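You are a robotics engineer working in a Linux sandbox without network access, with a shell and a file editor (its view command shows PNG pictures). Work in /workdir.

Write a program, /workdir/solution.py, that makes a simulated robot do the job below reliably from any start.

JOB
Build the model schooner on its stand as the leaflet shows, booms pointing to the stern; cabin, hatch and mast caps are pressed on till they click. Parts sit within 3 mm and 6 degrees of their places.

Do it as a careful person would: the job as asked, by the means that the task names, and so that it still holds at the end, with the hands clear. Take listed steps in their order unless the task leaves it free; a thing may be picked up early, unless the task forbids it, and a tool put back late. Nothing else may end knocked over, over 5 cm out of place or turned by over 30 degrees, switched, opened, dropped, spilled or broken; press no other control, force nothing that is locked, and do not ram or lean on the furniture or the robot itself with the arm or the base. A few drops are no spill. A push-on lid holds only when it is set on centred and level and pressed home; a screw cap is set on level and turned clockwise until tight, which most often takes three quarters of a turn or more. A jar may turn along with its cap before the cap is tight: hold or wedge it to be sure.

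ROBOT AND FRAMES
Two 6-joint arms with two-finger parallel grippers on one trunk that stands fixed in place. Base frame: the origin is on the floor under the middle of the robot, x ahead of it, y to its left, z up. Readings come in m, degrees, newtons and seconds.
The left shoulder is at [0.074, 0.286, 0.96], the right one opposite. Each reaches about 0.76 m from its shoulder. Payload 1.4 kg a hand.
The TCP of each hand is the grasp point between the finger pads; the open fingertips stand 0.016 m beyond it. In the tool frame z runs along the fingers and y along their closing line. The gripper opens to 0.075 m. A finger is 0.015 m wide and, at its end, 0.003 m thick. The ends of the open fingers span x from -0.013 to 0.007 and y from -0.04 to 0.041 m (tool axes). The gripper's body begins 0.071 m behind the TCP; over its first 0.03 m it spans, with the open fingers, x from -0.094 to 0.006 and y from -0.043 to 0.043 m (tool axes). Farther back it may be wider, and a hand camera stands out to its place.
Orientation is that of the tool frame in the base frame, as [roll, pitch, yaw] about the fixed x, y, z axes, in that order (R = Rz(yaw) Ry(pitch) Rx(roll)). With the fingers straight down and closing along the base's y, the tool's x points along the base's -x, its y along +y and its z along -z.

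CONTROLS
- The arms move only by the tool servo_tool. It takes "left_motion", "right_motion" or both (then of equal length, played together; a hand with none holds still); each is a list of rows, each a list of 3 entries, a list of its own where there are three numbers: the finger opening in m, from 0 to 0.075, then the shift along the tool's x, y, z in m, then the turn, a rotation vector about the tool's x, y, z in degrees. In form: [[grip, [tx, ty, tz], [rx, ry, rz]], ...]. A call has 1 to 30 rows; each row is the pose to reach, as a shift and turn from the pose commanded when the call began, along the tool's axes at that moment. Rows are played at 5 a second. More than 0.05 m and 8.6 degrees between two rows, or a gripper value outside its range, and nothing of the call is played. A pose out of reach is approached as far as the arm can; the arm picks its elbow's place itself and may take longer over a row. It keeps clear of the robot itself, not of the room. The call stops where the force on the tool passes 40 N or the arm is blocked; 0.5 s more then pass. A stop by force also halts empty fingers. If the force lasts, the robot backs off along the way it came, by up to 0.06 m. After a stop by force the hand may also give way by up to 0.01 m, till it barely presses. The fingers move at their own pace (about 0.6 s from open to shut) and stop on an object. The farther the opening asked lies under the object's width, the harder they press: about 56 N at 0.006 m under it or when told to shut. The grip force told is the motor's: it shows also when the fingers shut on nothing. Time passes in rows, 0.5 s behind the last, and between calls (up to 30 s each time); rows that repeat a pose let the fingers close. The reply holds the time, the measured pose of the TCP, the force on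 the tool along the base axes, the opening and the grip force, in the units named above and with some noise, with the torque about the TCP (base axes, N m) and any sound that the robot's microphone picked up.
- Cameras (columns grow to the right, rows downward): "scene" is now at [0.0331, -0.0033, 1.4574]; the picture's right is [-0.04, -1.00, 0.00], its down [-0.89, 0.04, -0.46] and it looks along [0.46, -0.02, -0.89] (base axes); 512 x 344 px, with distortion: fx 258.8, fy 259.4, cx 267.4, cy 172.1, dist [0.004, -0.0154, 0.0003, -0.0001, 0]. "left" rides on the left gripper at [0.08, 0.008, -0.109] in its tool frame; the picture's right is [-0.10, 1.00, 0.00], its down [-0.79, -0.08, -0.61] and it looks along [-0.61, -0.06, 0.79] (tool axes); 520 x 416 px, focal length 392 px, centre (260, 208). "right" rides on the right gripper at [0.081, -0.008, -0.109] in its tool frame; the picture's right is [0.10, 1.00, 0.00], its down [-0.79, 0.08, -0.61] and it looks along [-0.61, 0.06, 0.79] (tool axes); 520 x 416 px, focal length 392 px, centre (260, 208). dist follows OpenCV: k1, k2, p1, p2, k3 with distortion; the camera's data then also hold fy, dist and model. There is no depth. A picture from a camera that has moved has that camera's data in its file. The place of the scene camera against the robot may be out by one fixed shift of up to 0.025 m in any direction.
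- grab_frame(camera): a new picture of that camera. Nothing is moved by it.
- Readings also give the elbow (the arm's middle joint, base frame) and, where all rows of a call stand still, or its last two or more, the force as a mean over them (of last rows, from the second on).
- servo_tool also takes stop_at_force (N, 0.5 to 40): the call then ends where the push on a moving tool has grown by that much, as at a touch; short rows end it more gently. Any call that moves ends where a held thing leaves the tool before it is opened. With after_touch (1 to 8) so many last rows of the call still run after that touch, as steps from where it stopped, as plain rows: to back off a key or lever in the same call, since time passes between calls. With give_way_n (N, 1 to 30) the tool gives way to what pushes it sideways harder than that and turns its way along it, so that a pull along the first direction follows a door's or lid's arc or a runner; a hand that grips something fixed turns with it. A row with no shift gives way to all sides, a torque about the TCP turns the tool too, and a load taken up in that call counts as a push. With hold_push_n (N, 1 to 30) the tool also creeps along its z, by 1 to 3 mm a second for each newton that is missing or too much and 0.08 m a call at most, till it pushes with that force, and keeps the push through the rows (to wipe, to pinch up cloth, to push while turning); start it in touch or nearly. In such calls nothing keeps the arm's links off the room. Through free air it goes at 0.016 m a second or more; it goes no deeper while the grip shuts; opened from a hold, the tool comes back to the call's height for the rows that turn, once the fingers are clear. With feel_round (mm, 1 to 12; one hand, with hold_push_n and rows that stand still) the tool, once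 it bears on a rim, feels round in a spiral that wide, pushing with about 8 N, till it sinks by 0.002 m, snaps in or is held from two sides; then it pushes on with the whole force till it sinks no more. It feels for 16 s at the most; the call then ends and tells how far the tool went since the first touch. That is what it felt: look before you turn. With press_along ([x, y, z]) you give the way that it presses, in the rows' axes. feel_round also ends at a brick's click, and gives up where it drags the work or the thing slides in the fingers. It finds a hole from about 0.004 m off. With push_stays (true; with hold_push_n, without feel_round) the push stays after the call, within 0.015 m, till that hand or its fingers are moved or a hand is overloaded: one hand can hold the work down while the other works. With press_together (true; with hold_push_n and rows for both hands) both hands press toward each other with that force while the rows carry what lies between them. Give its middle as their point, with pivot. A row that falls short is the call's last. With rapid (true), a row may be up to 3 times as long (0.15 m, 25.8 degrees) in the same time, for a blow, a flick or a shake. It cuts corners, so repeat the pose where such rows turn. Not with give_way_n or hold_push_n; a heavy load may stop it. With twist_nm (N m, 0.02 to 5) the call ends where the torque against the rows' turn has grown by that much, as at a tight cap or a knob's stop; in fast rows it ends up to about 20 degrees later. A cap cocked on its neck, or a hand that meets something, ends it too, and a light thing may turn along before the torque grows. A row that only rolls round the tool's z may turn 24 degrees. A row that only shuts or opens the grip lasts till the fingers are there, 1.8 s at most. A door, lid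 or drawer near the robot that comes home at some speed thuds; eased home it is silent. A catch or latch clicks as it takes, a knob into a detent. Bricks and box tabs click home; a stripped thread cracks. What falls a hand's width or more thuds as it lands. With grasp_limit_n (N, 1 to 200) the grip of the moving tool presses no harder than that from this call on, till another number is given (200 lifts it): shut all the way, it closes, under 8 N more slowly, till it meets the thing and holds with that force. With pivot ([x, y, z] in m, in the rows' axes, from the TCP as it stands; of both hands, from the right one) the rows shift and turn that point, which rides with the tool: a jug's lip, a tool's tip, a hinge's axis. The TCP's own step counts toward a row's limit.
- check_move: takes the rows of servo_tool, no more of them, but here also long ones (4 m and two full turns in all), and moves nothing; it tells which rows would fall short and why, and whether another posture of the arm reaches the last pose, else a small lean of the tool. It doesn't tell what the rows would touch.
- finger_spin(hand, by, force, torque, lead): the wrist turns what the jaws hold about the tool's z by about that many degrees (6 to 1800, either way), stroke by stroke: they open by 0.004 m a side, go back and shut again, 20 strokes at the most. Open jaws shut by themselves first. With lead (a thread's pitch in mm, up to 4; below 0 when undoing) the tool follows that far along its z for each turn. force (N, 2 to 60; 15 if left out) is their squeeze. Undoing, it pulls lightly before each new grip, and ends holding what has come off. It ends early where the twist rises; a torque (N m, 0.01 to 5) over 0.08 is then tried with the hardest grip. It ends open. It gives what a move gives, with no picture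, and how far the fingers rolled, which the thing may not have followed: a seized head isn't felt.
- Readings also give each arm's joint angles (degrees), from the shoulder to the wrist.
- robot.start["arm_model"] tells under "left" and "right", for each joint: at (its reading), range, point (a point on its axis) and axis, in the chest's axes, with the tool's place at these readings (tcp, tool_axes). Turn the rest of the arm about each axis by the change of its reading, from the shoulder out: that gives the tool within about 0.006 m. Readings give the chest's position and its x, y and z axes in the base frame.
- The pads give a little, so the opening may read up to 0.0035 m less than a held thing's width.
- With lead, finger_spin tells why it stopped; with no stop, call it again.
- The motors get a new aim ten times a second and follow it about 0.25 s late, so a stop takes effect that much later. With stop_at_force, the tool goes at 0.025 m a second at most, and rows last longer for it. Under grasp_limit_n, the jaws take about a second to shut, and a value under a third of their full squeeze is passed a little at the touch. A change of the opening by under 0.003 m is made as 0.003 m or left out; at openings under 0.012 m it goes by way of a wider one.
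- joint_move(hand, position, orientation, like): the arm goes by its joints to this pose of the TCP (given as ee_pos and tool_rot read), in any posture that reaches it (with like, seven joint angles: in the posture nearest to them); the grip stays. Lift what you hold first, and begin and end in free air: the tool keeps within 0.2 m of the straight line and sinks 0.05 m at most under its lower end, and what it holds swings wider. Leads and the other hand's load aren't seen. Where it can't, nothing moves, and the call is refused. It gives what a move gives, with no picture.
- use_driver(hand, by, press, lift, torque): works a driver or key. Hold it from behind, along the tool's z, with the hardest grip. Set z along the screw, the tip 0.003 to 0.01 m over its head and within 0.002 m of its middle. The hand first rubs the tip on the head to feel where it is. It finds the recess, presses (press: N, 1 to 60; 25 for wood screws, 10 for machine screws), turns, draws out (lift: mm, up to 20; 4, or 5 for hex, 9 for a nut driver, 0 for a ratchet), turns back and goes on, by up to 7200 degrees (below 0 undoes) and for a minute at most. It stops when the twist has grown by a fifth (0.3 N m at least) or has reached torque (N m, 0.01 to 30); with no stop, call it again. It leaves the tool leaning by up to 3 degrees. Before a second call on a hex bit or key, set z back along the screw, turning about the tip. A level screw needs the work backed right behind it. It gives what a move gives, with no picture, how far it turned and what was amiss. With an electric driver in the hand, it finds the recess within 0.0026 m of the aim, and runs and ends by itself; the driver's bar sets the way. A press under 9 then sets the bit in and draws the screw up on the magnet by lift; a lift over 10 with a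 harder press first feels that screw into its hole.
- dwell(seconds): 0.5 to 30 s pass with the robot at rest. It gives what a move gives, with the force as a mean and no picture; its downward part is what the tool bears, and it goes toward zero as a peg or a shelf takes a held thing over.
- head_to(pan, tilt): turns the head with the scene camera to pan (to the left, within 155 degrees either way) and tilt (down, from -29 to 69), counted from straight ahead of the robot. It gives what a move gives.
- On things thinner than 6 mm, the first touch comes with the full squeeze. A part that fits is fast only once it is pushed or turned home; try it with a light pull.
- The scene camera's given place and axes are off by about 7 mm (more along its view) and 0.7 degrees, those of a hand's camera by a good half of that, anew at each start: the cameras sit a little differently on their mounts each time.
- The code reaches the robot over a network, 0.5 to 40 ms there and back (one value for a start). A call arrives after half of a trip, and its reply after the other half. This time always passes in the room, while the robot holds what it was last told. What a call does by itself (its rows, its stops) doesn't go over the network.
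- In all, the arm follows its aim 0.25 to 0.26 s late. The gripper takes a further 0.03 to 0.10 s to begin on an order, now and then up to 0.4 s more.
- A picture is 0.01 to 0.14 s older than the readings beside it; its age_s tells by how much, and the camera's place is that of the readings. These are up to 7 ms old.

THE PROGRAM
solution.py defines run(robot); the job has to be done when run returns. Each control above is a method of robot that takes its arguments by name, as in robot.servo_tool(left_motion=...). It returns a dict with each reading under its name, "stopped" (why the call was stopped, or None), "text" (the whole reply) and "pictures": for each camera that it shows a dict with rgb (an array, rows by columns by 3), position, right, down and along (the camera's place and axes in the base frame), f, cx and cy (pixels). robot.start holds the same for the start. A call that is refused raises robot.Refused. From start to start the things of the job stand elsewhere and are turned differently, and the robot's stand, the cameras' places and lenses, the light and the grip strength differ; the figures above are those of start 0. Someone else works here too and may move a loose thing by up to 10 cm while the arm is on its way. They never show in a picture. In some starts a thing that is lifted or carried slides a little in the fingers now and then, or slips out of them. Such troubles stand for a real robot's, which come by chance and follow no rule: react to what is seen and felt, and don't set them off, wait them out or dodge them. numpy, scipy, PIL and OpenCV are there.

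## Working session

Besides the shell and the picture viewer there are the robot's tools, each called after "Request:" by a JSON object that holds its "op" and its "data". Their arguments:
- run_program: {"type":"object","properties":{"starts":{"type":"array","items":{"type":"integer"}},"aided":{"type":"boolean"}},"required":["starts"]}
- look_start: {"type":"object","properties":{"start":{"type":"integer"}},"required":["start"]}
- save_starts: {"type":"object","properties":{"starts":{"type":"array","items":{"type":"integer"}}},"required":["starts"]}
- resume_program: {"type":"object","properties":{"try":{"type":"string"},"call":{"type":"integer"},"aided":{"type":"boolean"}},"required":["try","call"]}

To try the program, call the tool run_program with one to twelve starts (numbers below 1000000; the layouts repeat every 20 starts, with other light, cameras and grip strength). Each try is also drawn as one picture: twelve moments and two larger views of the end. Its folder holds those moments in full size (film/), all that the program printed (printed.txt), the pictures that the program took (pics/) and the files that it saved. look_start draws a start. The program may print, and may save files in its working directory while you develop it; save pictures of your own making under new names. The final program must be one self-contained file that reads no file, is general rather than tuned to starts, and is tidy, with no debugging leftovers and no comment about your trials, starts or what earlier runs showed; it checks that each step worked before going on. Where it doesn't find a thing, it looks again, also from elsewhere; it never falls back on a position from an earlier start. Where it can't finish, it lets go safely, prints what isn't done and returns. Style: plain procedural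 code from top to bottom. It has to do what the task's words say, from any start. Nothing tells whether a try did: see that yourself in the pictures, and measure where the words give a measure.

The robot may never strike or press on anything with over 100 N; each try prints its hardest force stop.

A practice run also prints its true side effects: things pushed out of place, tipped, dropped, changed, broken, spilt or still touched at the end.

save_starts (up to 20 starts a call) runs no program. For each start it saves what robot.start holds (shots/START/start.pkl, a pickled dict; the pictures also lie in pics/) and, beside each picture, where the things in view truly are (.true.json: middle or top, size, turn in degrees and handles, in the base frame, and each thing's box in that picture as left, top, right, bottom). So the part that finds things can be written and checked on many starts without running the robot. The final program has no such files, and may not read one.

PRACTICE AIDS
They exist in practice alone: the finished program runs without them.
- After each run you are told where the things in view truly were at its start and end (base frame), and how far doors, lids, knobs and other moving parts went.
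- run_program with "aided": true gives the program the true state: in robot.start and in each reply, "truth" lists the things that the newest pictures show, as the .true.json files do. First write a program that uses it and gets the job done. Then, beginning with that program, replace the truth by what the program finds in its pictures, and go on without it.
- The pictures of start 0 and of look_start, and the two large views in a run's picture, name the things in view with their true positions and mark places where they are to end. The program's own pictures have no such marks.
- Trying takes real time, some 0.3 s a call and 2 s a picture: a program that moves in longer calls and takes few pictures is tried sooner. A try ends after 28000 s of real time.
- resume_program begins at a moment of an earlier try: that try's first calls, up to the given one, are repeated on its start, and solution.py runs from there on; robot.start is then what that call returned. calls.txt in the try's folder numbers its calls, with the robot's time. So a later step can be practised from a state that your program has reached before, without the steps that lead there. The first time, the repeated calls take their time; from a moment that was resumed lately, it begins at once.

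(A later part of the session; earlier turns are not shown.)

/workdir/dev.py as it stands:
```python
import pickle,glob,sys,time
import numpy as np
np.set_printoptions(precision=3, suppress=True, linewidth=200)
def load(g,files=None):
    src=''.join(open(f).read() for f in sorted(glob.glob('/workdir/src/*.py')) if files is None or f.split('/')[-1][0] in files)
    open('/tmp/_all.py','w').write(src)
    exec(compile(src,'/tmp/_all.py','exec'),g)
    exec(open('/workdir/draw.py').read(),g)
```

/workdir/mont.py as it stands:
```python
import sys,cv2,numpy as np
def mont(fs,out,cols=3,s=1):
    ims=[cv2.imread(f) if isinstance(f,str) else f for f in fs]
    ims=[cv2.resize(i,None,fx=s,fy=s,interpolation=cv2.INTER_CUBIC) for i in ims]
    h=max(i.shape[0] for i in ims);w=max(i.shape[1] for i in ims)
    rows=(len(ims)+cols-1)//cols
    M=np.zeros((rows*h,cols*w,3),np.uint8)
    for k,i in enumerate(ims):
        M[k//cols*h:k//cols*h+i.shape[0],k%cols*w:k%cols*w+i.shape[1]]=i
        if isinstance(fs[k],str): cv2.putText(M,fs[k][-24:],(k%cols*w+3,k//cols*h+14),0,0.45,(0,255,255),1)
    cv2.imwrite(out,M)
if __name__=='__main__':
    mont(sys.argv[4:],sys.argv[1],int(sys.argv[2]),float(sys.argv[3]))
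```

View /workdir/v/a.png

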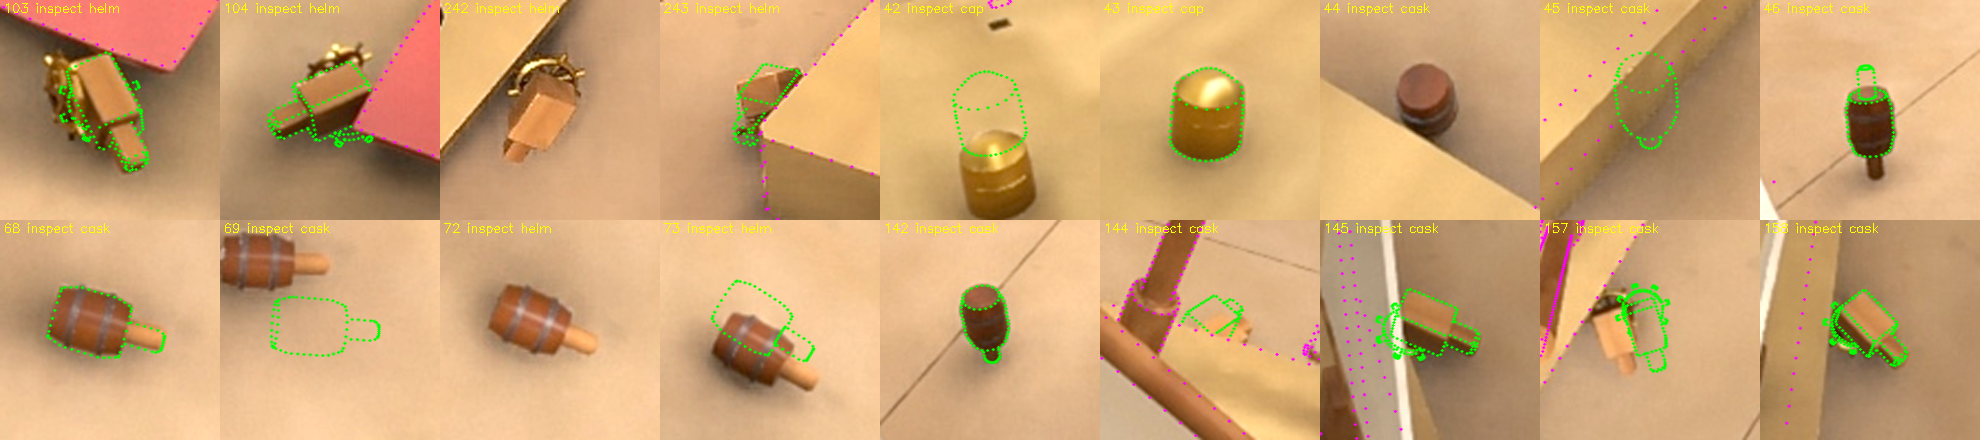

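```bash
cd /workdir; export OMP_NUM_THREADS=1 OPENBLAS_NUM_THREADS=1; s(){ sed 's/  */ /g' | cut -c1-100; }; awk '$1<=230' runs/015_start149/printed.txt | grep -v " scene [a-z]* *[a-z]* *[01]\." | s | paste - -; python shv.py 0.75 5 015_start149 7 8 9 14 15 16 17 18 19 20
```

```text
 5 mount left 0.56	 9 mount right 0.43
 10 #3 scene n0	 32 #4 lock blue p 0.77/1.12/221 s5 n5 err [1 1 0]
 37 #5 lock yellow 0.68/1.00/185 s4 n5 err [ 2 -3 0]	 41 #6 lock stand 0.67/0.99/363 s5 n5 err [4 0 0]
 49 #7 lock stand 0.69/0.96/351 s7 n7 err [12 2 0]	 55 #8 lock blue p 0.62/0.97/189 s1 n4 err [14 0 0]
 57 #9 lock yellow 0.69/1.00/177 s1 n4 err [13 0 0]	 67 #10 survey n4
 69 #11 survey n5	 73 #12 survey n4
 75 #13 survey n4 bad leafle	 81 #14 survey n4
 84 #15 survey n6	 90 #16 survey n5
 92 #17 survey n6 bad small 	 95 #18 survey n6 bad stand tray mast mast leafle
 98 #19 survey n3	 106 #20 survey n1
 118 #21 survey n3 bad stand	 164 inspect red plank [420. 104.2 740.3] #22 #23 red plank 0.65/0.79/53 red plank 0.32/0.47/9
 204 inspect large gaff [ 479.1 -335.9 764.5] #24 #25 large gaff 0.44/0.70/40 large gaff 0.11/0.27/-	 226 inspect cabin [ 275.8 -239.2 758.5] #26 #27 cabin 0.32/0.57/9 cabin 0.32/0.48/6
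....................................................................................................	
```

View /workdir/v/a.png

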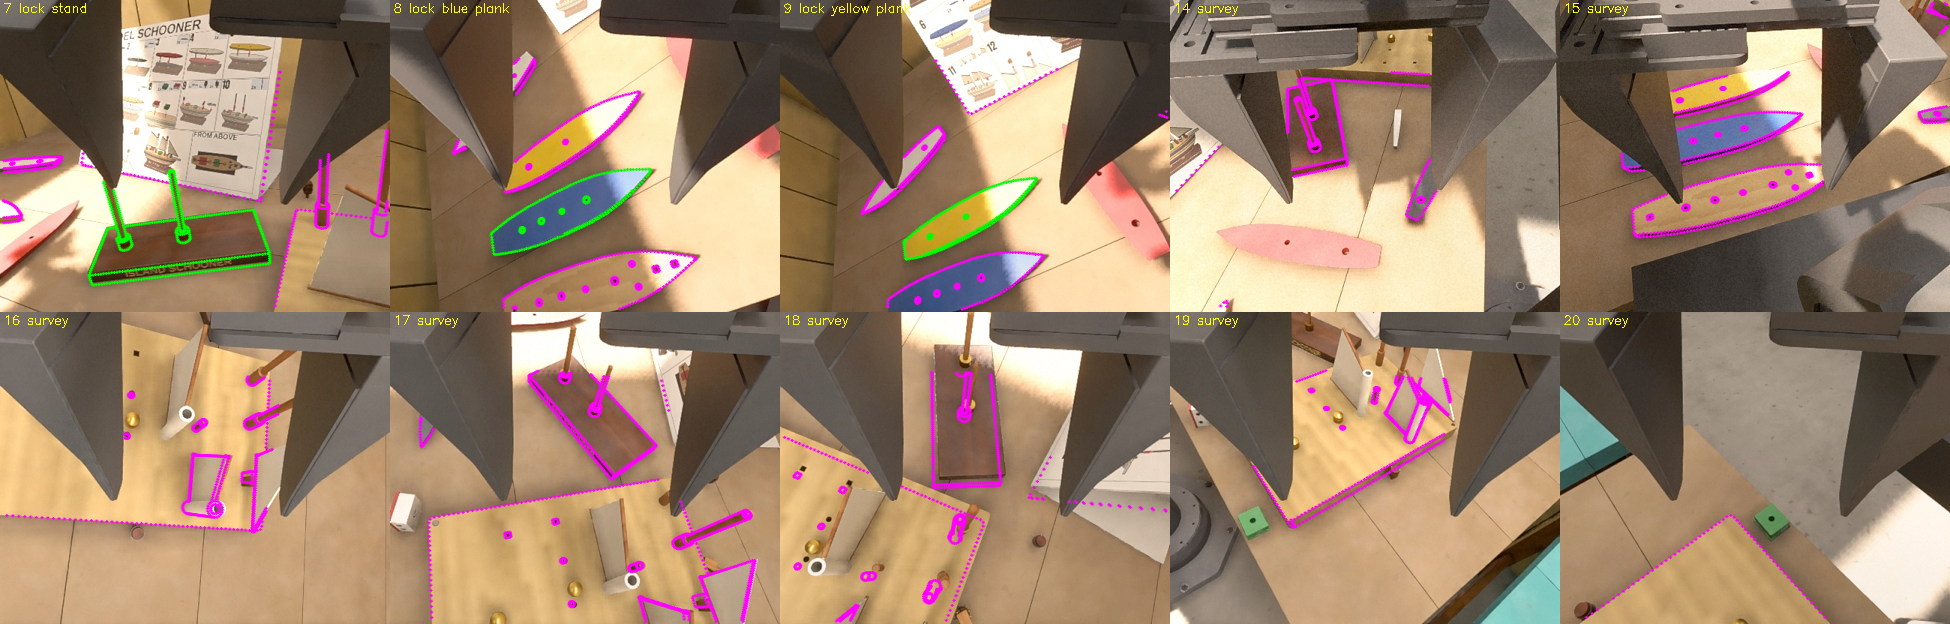

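```bash
cd /workdir; cat t43.py t45.py | cut -c1-240 | head -70
```

```text
"""dump measurements of a run by replay -> v/meas_RUN.pkl"""
import rep,sys,pickle,numpy as np
run=sys.argv[1]
g=rep.load(run);W=g['world'];D=np.pi/180
g['log']=lambda *a: None
out=[];epoch={}
def bump(name,k=0):
    f=g[name]
    def w(*a,**kw):
        epoch[id(a[k])]=epoch.get(id(a[k]),0)+1
        try: return f(*a,**kw)
        finally: epoch[id(a[k])]+=1
    g[name]=w
for n in ('grasp','let_go','drag','enter'): bump(n)
st=g['study']
def study(view,*s):
    r=st(view,*s);arm=view.camera.parent;back=g['inverse'](view.pose);B=g['both'](back[:3,:3]);ms=[]
    for t,f in view.fits.items():
        if f.good and t.parent not in W.arms.values():
            I,p=g['evidence'](f,f.pose,g['FIT_NOISE'])
            ms.append(dict(name=t.name,key=(int(t.slots[0]),epoch.get(id(t),0)),pose=back@f.pose,I=B@I@B.T,pull=B@p,world=g['pose_of'](t),count=f.count,support=f.support))
    load=g['load_of'](arm)
    out.append(dict(hand=arm.name,k=g['REPLAY'].k,t=W.robot.clock,reading=arm.reading.copy(),slack=arm.slack.copy(),ms=ms,load=load and load.name,errors=arm.errors.copy(),base=arm.parent.local.copy(),mount=arm.camera.local.copy(),truth=W.ro
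    return r
g['study']=study
try: rep.play(g,run,False)
except Exception as e: print('ended',repr(e))
pickle.dump(out,open('v/meas_%s.pkl'%run,'wb'));print(run,len(out),[np.round(a.errors/D,2) for a in W.arms.values()])
from t44 import *
import t44
DATA,Wt=pickle.load(open('v/t44.pkl','rb'))
def calls(run):
    L=pickle.load(open('runs/'+run+'/log.pkl','rb'));out={h:[] for h in HANDS}
    for h in HANDS:
        for k,e in enumerate(L):
            r=e['reply'];rows=e.get('kw',{}).get(h+'_motion') or []
            if h+'_ee_pos' in r: out[h].append((k,[joints_for(SHOULDERS[h],e['command'][h]@frame(t,turn(np.array(v)*DEG))) for _,t,v in rows],joints_for(SHOULDERS[h],read_tool(r,h))))
    return out
C={run:calls(run) for run in DATA}
def slacks(run,b,fs):
    out={}
    for h in HANDS:
        th=q=C[run][h][0][2].copy();tab={}
        for k,aims,end in C[run][h]:
            fr=fs*(FRICTION[0]+FRICTION[1]*abs(joint_effects(end)[1]));path=[q]
            for a in aims: path.append(np.clip(path[-1],a-fr,a+fr))
            P=np.array(path);d=np.diff(P,axis=0)
            for j in range(6):
                mv=np.flatnonzero(abs(d[:,j])>1e-9)
                if len(mv):
                    opp=mv[np.sign(d[mv,j])!=np.sign(d[mv[-1],j])];P[(opp[-1]+2 if len(opp) else 1):,j]=end[j]
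            for p in [*P[1:],end]: th=np.clip(th,p-b,p+b)
            q=end;tab[k]=(q-th)/b
        out[h]=tab
    return out
def setup(b,fs):
    for run,M in DATA.items():
        S=slacks(run,b*DEG,fs)
        for m in M: t=S[m['hand']];m['s']=t[max(k for k in t if k<=m['k'])]
def test(name,terms,sig,noise=NO,show=None):
    R=[solve(M,terms,sig,noise,w=Wt[run]) for run,M in DATA.items()]
    print(name,np.round([r.nll for r in R]),round(sum(r.nll for r in R)),'z rms',np.sqrt((np.vstack([r.z for r in R])**2).mean(0))/DEG,flush=True)
    for k in show or []: a=np.array([r.x[h][6*k:6*k+6] for r in R for h in HANDS])/DEG;print('   mean',a.mean(0),'sd',a.std(0))
    return R
if __name__=='__main__':
    for b,fs in ((.15,1),(.07,1),(.25,1),(.15,.5),(.15,1.5)):
        setup(b,fs);test('b%s f%s'%(b,fs),lambda m:[one,m['g'],m['s']],[OFF,FLEX,BL],show=[2])
    setup(.15,1)
    for t0 in (.03,.1,.3,1):
        test('load %s'%t0,lambda m:[one,m['g'],np.clip(m['s']-m['g']/t0,-1,1)],[OFF,FLEX,[.15]*6],show=[2])
```

```bash
cd /workdir && wc -l src/* && cat build.sh ed.py && cat src/a_geom.py src/b_parts.py
```

```text
   216 src/a_geom.py
   115 src/b_parts.py
    86 src/c_arm.py
   208 src/d_vision.py
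   324 src/e_world.py
   324 src/f_motion.py
   259 src/g_find.py
   326 src/h_plan.py
   384 src/i_work.py
   386 src/j_main.py
  2628 total
#!/bin/bash
# build.sh dev [sim-time limit] | build.sh final
cd /workdir
if [ "$1" = final ]; then cat src/*.py | grep -v '#D$' > solution.py
else (cat src/*.py devlog.py; echo "LIMIT = ${2:-0}") > solution.py; fi
python -m py_compile solution.py && wc -l solution.py
def sub(f,a,b):
    import glob
    f=glob.glob('/workdir/src/%s_*.py'%f)[0] if len(f)==1 else f
    s=open(f).read();assert s.count(a)==1,(f,s.count(a),a);open(f,'w').write(s.replace(a,b))
"""Builds the model schooner on its stand with a two-armed robot."""
import itertools
import math

import cv2
import numpy as np
from scipy.linalg import block_diag
from scipy.spatial import ConvexHull
from scipy.spatial.transform import Rotation

MM = 0.001
DEG = np.pi / 180
X, Y, Z = np.eye(3)
WEIGHT_OF_WOOD = 6e-6  # newtons per cubic millimetre


class Record:
    """Named values that belong together."""

    def __init__(self, **values):
        vars(self).update(values)


class Trouble(Exception):
    """A step didn't work as planned."""


class NoRoute(Trouble):
    """No grip gets a part from where it is to where it should go."""


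# ---------------------------------------------------------------- poses

def turn(vector):
    return cv2.Rodrigues(np.asarray(vector, float))[0]


def turn_of(matrix):
    sine = np.array([matrix[2, 1] - matrix[1, 2], matrix[0, 2] - matrix[2, 0], matrix[1, 0] - matrix[0, 1]]) / 2
    size, cosine = np.linalg.norm(sine), (np.trace(matrix) - 1) / 2
    if cosine < -0.9:
        return Rotation.from_matrix(matrix).as_rotvec()
    return sine * (np.arctan2(size, cosine) / size if size > 1e-12 else 1)


def frame(place=(0, 0, 0), axes=None):
    pose = np.eye(4)
    pose[:3, 3] = place
    if axes is not None:
        pose[:3, :3] = axes
    return pose


def inverse(pose):
    return frame(-pose[:3, :3].T @ pose[:3, 3], pose[:3, :3].T)


def carry(pose, points):
    return np.asarray(points) @ pose[:3, :3].T + pose[:3, 3]


def shifted(pose, shift):
    return frame(pose[:3, 3] + shift, pose[:3, :3])


def nudged(pose, step):
    """The pose shifted by step[:3] and turned by step[3:], along the axes it is given in."""
    return frame(pose[:3, 3] + step[:3], turn(step[3:]) @ pose[:3, :3])


def step_between(start, end):
    return np.concatenate([end[:3, 3] - start[:3, 3], turn_of(end[:3, :3] @ start[:3, :3].T)])


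def lever(arm):
    """Turns a nudge about one point into the same nudge about a point that far from it."""
    matrix = np.eye(6)
    matrix[:3, 3:] = [[0, arm[2], -arm[1]], [-arm[2], 0, arm[0]], [arm[1], -arm[0], 0]]
    return matrix


def both(axes):
    """Turns both halves of a nudge by these axes."""
    matrix = np.zeros((6, 6))
    matrix[:3, :3] = matrix[3:, 3:] = axes
    return matrix


def norm(vector):
    return float(np.linalg.norm(vector))


def unit(vector):
    return np.asarray(vector, float) / max(norm(vector), 1e-12)


def heading(vector):
    return np.arctan2(vector[1], vector[0])


def wrap(angle):
    return (angle + np.pi) % (2 * np.pi) - np.pi


def spread(shift_mm, turn_deg):
    """The covariance of a pose from the standard deviations of its three shifts and three turns."""
    return np.diag(np.concatenate([np.broadcast_to(shift_mm, 3) * MM, np.broadcast_to(turn_deg, 3) * DEG]) ** 2)


# ---------------------------------------------------------------- shapes, given in mm

def box(xs, ys, zs):
    return np.array(list(itertools.product(xs, ys, zs)), float)


def lathe(profile, at=(0, 0), sides=20):
    """Corner points of a round body from its (height, radius) profile."""
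    angles = (np.arange(sides) + 0.5) * 2 * np.pi / sides
    grow = 2 / (1 + np.cos(np.pi / sides))
    return np.array([(at[0] + grow * r * np.cos(a), at[1] + grow * r * np.sin(a), z) for z, r in profile for a in angles])


def square(profile, at=(0, 0)):
    return np.vstack([box((at[0] - r, at[0] + r), (at[1] - r, at[1] + r), (z,)) for z, r in profile])


def rod(start, end, radius):
    axis = np.subtract(end, start)
    axes = Rotation.align_vectors([axis], [Z])[0].as_matrix()
    return lathe([(0, radius), (norm(axis), radius)], sides=10) @ axes.T + start


def ring_mark(centre, radius, normal=Z, corners=16):
    """Outline of a hole or a painted spot; with four corners it is a square of that half width."""
    angles = (np.arange(corners) + 0.5) * 2 * np.pi / corners
    first = X if abs(normal[0]) < 0.5 else Y
    radius = radius * (2 ** 0.5 if corners == 4 else 1.01)
    points = centre + radius * (np.outer(np.cos(angles), first) + np.outer(np.sin(angles), np.cross(normal, first)))
    return points, np.asarray(normal, float)


def skin_points(hull, pitch):
    """Points spread over the faces of a convex hull, each with its normal."""
    random, triangles = np.random.default_rng(0), hull.points[hull.simplices]
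    areas = np.linalg.norm(np.cross(triangles[:, 1] - triangles[:, 0], triangles[:, 2] - triangles[:, 0]), axis=1)
    picks = random.choice(len(areas), min(math.ceil(hull.area / pitch ** 2), 400), p=areas / areas.sum())
    return [(random.dirichlet(np.ones(3)) @ triangles[k], hull.equations[k, :3]) for k in picks]


def make_shape(bodies, marks=(), step=2.0, creases=True):
    """A shape from convex bodies (points, colour) and dark marks, with points along all edges."""
    edges, solids, skin = [], [], []
    for points, colour in bodies:
        hull = ConvexHull(points)
        planes, face = np.unique(hull.equations.round(5) + 0.0, axis=0, return_inverse=True)
        face = face.ravel()
        for i, (corners, beside) in enumerate(zip(hull.simplices, hull.neighbors)):
            for k, j in enumerate(beside):
                if j > i and face[i] != face[j]:
                    a, b = np.delete(corners, k)
                    first, second = planes[face[i], :3], planes[face[j], :3]
                    edges.append((points[a], points[b], first, second, int(creases and first @ second < 0.75), len(solids)))
        skin += [(*point * MM, *normal, len(solids)) for point, normal in skin_points(hull, 1.6 * step)]
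        solids.append(Record(points=points[hull.vertices] * MM, planes=planes * (1, 1, 1, MM), colour=colour,
                             weight=hull.volume * WEIGHT_OF_WOOD))
    for points, normal in marks:
        edges += [(a, b, normal, normal, 2, -1) for a, b in zip(points, np.roll(points, -1, 0))]
    rows = []
    for a, b, first, second, kind, owner in edges:
        length = norm(b - a)
        pitch = min(step, 2.0) if kind == 2 else step
        count = max(1, round(length / pitch))
        for t in (np.arange(count) + 0.5) / count:
            rows.append([*(a + t * (b - a)) * MM, *(b - a) / length, *first, *second, kind, min(1, length / pitch), owner])
    rows = np.array(rows)
    corners = np.vstack([solid.points for solid in solids])
    centre = (corners.min(0) + corners.max(0)) / 2
    shape = Record(solids=solids, marks=[(points * MM, normal) for points, normal in marks], corners=corners,
                   centre=centre, radius=np.linalg.norm(corners - centre, axis=1).max(),
                   planes=np.vstack([solid.planes for solid in solids]),
                   starts=np.cumsum([0] + [len(solid.planes) for solid in solids[:-1]]))
    heights = np.maximum.reduceat(rows[:, :3] @ shape.planes[:, :3].T + shape.planes[:, 3], shape.starts, axis=1)
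    owners = rows[:, 14].astype(int)
    alike = np.array([[i != j and a.colour == b.colour for j, b in enumerate(solids)] for i, a in enumerate(solids)])
    seams = ((heights < 0.05 * MM) & alike[owners]).any(1) & (owners >= 0)
    rows = rows[(heights.min(1) > -0.2 * MM) & ~seams]
    shape.points, shape.tangents, shape.first, shape.second = (rows[:, k:k + 3] for k in (0, 3, 6, 9))
    shape.kinds, shape.shares, shape.owners = rows[:, 12], rows[:, 13], rows[:, 14].astype(int)
    shape.skin = np.array(skin)
    cloud = np.vstack([corners, shape.points])
    shape.cloud = cloud[np.unique(np.floor(cloud / (min(step, 3) * MM)), axis=0, return_index=True)[1]]
    return shape


def clearance(shape, points):
    """A lower bound of each point's distance from the shape; negative inside."""
    heights = points @ shape.planes[:, :3].T + shape.planes[:, 3]
    return np.maximum.reduceat(heights, shape.starts, axis=1).min(1)


def hidden_by(shape, points, eye, margin):
    """Which points the shape, grown by the margin, hides from the eye."""
    rays = eye - points
    along = np.clip(((shape.centre - points) * rays).sum(1) / (rays * rays).sum(1), 0, 1)
    near = np.linalg.norm(points + along[:, None] * rays - shape.centre, axis=1) < shape.radius + 2 * MM
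    hidden = np.zeros(len(points), bool)
    if near.any():
        a = points[near] @ shape.planes[:, :3].T + shape.planes[:, 3] - margin
        drop = a - (shape.planes[:, :3] @ eye + shape.planes[:, 3] - margin)
        crossing = a / np.where(np.abs(drop) < 1e-12, 1e-12, drop)
        enter = np.maximum.reduceat(np.where(drop >= 0, crossing, 0), shape.starts, axis=1)
        leave = np.minimum.reduceat(np.where(drop < 0, crossing, 1), shape.starts, axis=1)
        hidden[near] = (np.maximum(enter, 0) < np.minimum(leave, 1)).any(1)
    return hidden


# ---------------------------------------------------------------- the kit, in mm; x points to the bow

TABLE = 0.74
TRAY_TOP = TABLE + 24 * MM
STATIONS = np.array([0, 0.076, 0.162, 0.293, 0.48, 0.631, 0.736, 0.818, 0.893, 1])
BEAMS = np.array([0.557, 0.712, 0.849, 0.962, 1, 0.967, 0.856, 0.689, 0.459, 0.034])
STERN_PIN, MAIN_MAST, FORE_MAST = -72.0, -36.0, 40.0
KEEL_LEVEL, PIN_TOP, COLLAR, MAST_TOP = 27, 107.2, 26.3, 128
PIN_HOLES = [(STERN_PIN, 0, 3.9, 16), (0, 0, 2.9, 16)]
MAST_HOLES = [(MAIN_MAST, 0, 3.9, 16), (FORE_MAST, 0, 3.9, 16)]
PEG_HOLES = [(-114.5, 0, 2.95, 4), (66, 12, 2.7, 16), (66, -12, 2.7, 16), (91, 0, 2.95, 4), (112, 0, 2.95, 4)]
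PLANKS = {  # underside and top as (stern, length, beam), thickness, colour, holes
    "keel": ((-91, 150.6, 17.6), (-100, 179.7, 26.1), 12, "black", PIN_HOLES),
    "red plank": ((-100.5, 179.5, 26), (-111, 209.8, 42.9), 12, "red", PIN_HOLES),
    "white plank": ((-111.5, 209.9, 43.1), (-120.4, 234, 52.7), 12, "white", PIN_HOLES),
    "yellow plank": ((-119.9, 232.6, 51.5), (-127.1, 251.1, 56.2), 12, "yellow", PIN_HOLES),
    "blue plank": ((-126.8, 249.8, 55.3), (-132.3, 264.2, 58.4), 12, "blue", PIN_HOLES + MAST_HOLES),
    "deck": ((-132.3, 264.1, 58.6), (-133.8, 268, 59), 10, "pale wood", PIN_HOLES + MAST_HOLES + PEG_HOLES),
}
ROUND_PEG = (lathe([(-9, 1.7), (-8, 2.45), (0, 2.45)]), "wood")
SQUARE_PEG = (square([(-9, 1.6), (-8, 2.6), (0, 2.6)]), "wood")
TRAY_HOLES = [(0, 0, 3.9, 16), (0, -55, 3.9, 16), (0, -120, 2.95, 4), (-140, 0, 2.95, 4), (-195, -5, 2.95, 4),
              (-140, -45, 2.7, 16), (-140, -90, 2.7, 16)]
TRAY_PINS = [(-65, -160), (-65, -70)]


def hole_marks(holes, level):
    return [ring_mark((x, y, level), radius, Z, corners) for x, y, radius, corners in holes]


def plank_shape(underside, top, thickness, colour, holes):
    outline = [(stern + t * length, side * b * beam / 2, z) for t, b in zip(STATIONS, BEAMS) for side in (-1, 1)
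               for (stern, length, beam), z in ((underside, 0), (top, thickness))]
    return make_shape([(np.array(outline), colour)], hole_marks(holes, thickness), step=4)


def house_shape(length, width, height, roof, walls, top, hole, portholes=()):
    """A deckhouse whose roof stands out all round, with the hole for a pin in its underside."""
    bodies = [(box((1 - length / 2, length / 2 - 1), (0.9 - width / 2, width / 2 - 0.9), (0, height - roof)), walls),
              (box((-length / 2, length / 2), (-width / 2, width / 2), (height - roof, height)), top)]
    marks = [ring_mark((x, side * (width / 2 - 0.9), 8.5), 2.4, side * Y) for x in portholes for side in (1, -1)]
    return make_shape(bodies, marks + [ring_mark((0, 0, 0), hole, -Z)])


def cloth(corners):
    return np.array([(x, y, z) for x, z in corners for y in (-1.1, 1.1)]), "cloth"


def gaff_shape(boom, peak, height):
    bodies = [(lathe([(0, 6.85), (77.6, 6.85)]), "cloth"), cloth([(-5, 4), (-boom, 4), (-peak, height), (-5, 72)]),
              (rod((-6, 0, 3.4), (-boom - 1, 0, 3.4), 1.3), "wood"), (rod((-6, 0, 72.4), (-peak, 0, height), 1.85), "wood")]
    return make_shape(bodies, [ring_mark((0, 0, 77.6), 4), ring_mark((0, 0, 0), 4, -Z)], step=2.5)


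def helm_shape():
    spokes = [(np.cos(a), np.sin(a)) for a in np.arange(4) * 45 * DEG]
    wheel = [(rod((-7.4, -10 * a, 12 - 10 * b), (-7.4, 10 * a, 12 + 10 * b), 0.8), "brass") for a, b in spokes]
    wheel.append((lathe([(-8.4, 7.5), (-6.5, 7.5)])[:, (2, 1, 0)] + (0, 0, 12), "brass"))
    shape = make_shape([(square([(0, 5.4), (16, 5.4)]), "wood"), SQUARE_PEG, *wheel], step=1.5)
    shape.shares *= np.where(shape.owners < 2, 1, 0.3)
    return shape


SHAPES = {name: plank_shape(*sizes) for name, sizes in PLANKS.items()} | {
    "stand": make_shape([(box((-105.2, 93.4), (-41.8, 41.8), (0, 14.5)), "dark wood")]
                        + [(lathe([(14.5, 7.6), (KEEL_LEVEL, 7.6)], (x, 0)), "brass") for x in (STERN_PIN, 0)]
                        + [(lathe([(KEEL_LEVEL, r), (105.3, r), (PIN_TOP, r - 1.4)], (x, 0)), "wood")
                           for x, r in ((STERN_PIN, 3.8), (0, 2.75))], step=3),
    "tray": make_shape([(np.vstack([box((-272, 22), (-180, 30), (-24, 0)), box((-275, 25), (-177, 27), (-24, 0))]), "pale wood")]
                       + [(lathe([(0, 3.5), (27, 3.5)], pin), "wood") for pin in TRAY_PINS], hole_marks(TRAY_HOLES, 0), step=5),
    "cabin": house_shape(37.8, 33.5, 17.8, 2.5, "white", "red", 3.7, (-8, 8)),
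    "hatch": house_shape(27.5, 31.3, 12.8, 1.8, "green", "green", 2.9),
    "bowsprit": make_shape([(np.vstack([box((-11.9, 12.5), (-5.05, 5.05), (0, 9.9)), box((56,), (-2.55, 2.55), (0, 9.9))]), "white"),
                            SQUARE_PEG], step=1.5),
    "cask": make_shape([(lathe([(0, 5.7), (3.7, 6.85), (13, 6.85), (16.7, 5.7)]), "dark wood"), ROUND_PEG], step=1.5),
    "helm": helm_shape(),
    "mast": make_shape([(lathe([(0, 6.25), (COLLAR, 6.25)]), "wood"), (lathe([(-21, 2.7), (-19.5, 3.75), (0, 3.75)]), "wood"),
                        (lathe([(COLLAR, 3.75), (MAST_TOP - 1.7, 3.75), (MAST_TOP - 0.3, 2.4)]), "wood")]),
    "jib": make_shape([(square([(0, 5.4), (25, 5.4)]), "wood"), SQUARE_PEG, cloth([(-23.3, 24.9), (59, 24.9), (-29.3, 112)]),
                       (rod((-24, 0, 24), (59.5, 0, 24), 1.3), "wood")], step=2.5),
    "small gaff": gaff_shape(58, 43, 94.8),
    "large gaff": gaff_shape(88, 65.3, 103.8),
    "cap": make_shape([(lathe([(0, 7.3), (7.1, 7.3), (11.4, 7), (14.6, 3.3)]), "brass")], [ring_mark((0, 0, 0), 3.9, -Z)], step=1.5),
}
SHAPES["leaflet"] = make_shape([(box((0, 2), (-212, 212), (1, 301)) @ turn(Y * 30.5 * DEG).T, "white")], step=10)
RESTS = {  # the ways a part lies on a flat top besides upright, as roll and pitch in degrees
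    "cask": [(0, 93), (180, 0)], "cap": [(0, 90)], "helm": [(0, -90), (0, 90)], "mast": [(0, 91.5)],
    "bowsprit": [(0, 9), (90, 3), (-90, 3), (180, 0)], "jib": [(93, 0), (-93, 0)],
    "cabin": [(86, 0), (0, 86), (180, 0)], "hatch": [(85, 0), (0, 85), (180, 0)],
    "small gaff": [(90, -4), (-90, -4)], "large gaff": [(90, -3), (-90, -3)]}
NEVER_UPRIGHT = ("helm", "bowsprit", "mast", "jib")
ROUND = ("cask", "cap", "mast")
SEATS = {  # part, what it sits on, where on that, how far it slides on or in, and the step of the leaflet
    name: (name, "stand", (0, 0, KEEL_LEVEL + 12 * k), PIN_TOP - KEEL_LEVEL - 12 * k, 2 + k) for k, name in enumerate(PLANKS)} | {
    "cabin": ("cabin", "deck", (STERN_PIN, 0, 10), 11, 8), "hatch": ("hatch", "deck", (0, 0, 10), 11, 8),
    "helm": ("helm", "deck", (-114.5, 0, 10), 9, 9), "bowsprit": ("bowsprit", "deck", (112, 0, 10), 9, 9),
    "port cask": ("cask", "deck", (66, 12, 10), 9, 9), "starboard cask": ("cask", "deck", (66, -12, 10), 9, 9),
    "main mast": ("mast", "deck", (MAIN_MAST, 0, 10), 21, 10), "foremast": ("mast", "deck", (FORE_MAST, 0, 10), 21, 10),
    "large gaff": ("large gaff", "main mast", (0, 0, COLLAR), MAST_TOP - COLLAR, 11),
    "small gaff": ("small gaff", "foremast", (0, 0, COLLAR), MAST_TOP - COLLAR, 11), "jib": ("jib", "deck", (91, 0, 10), 9, 11),
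    "main cap": ("cap", "main mast", (0, 0, MAST_TOP - 10), 10, 12), "fore cap": ("cap", "foremast", (0, 0, MAST_TOP - 10), 10, 12)}
CLICKING = ("cabin", "hatch", "cap")
BORES = {"mast": 3.9, "cask": 2.7, "helm": 2.95, "bowsprit": 2.95, "jib": 2.95}


def rests_of(name):
    return [turn(Y * pitch * DEG) @ turn(X * roll * DEG) for roll, pitch in [(0, 0)] * (name not in NEVER_UPRIGHT) + RESTS.get(name, [])]


def resting(name, axes, place):
    """The pose of a part, turned that way, whose middle is over this place on a flat top."""
    shape = SHAPES[name]
    return frame(place - (*(axes @ shape.centre)[:2], (shape.corners @ axes[2]).min()), axes)
```

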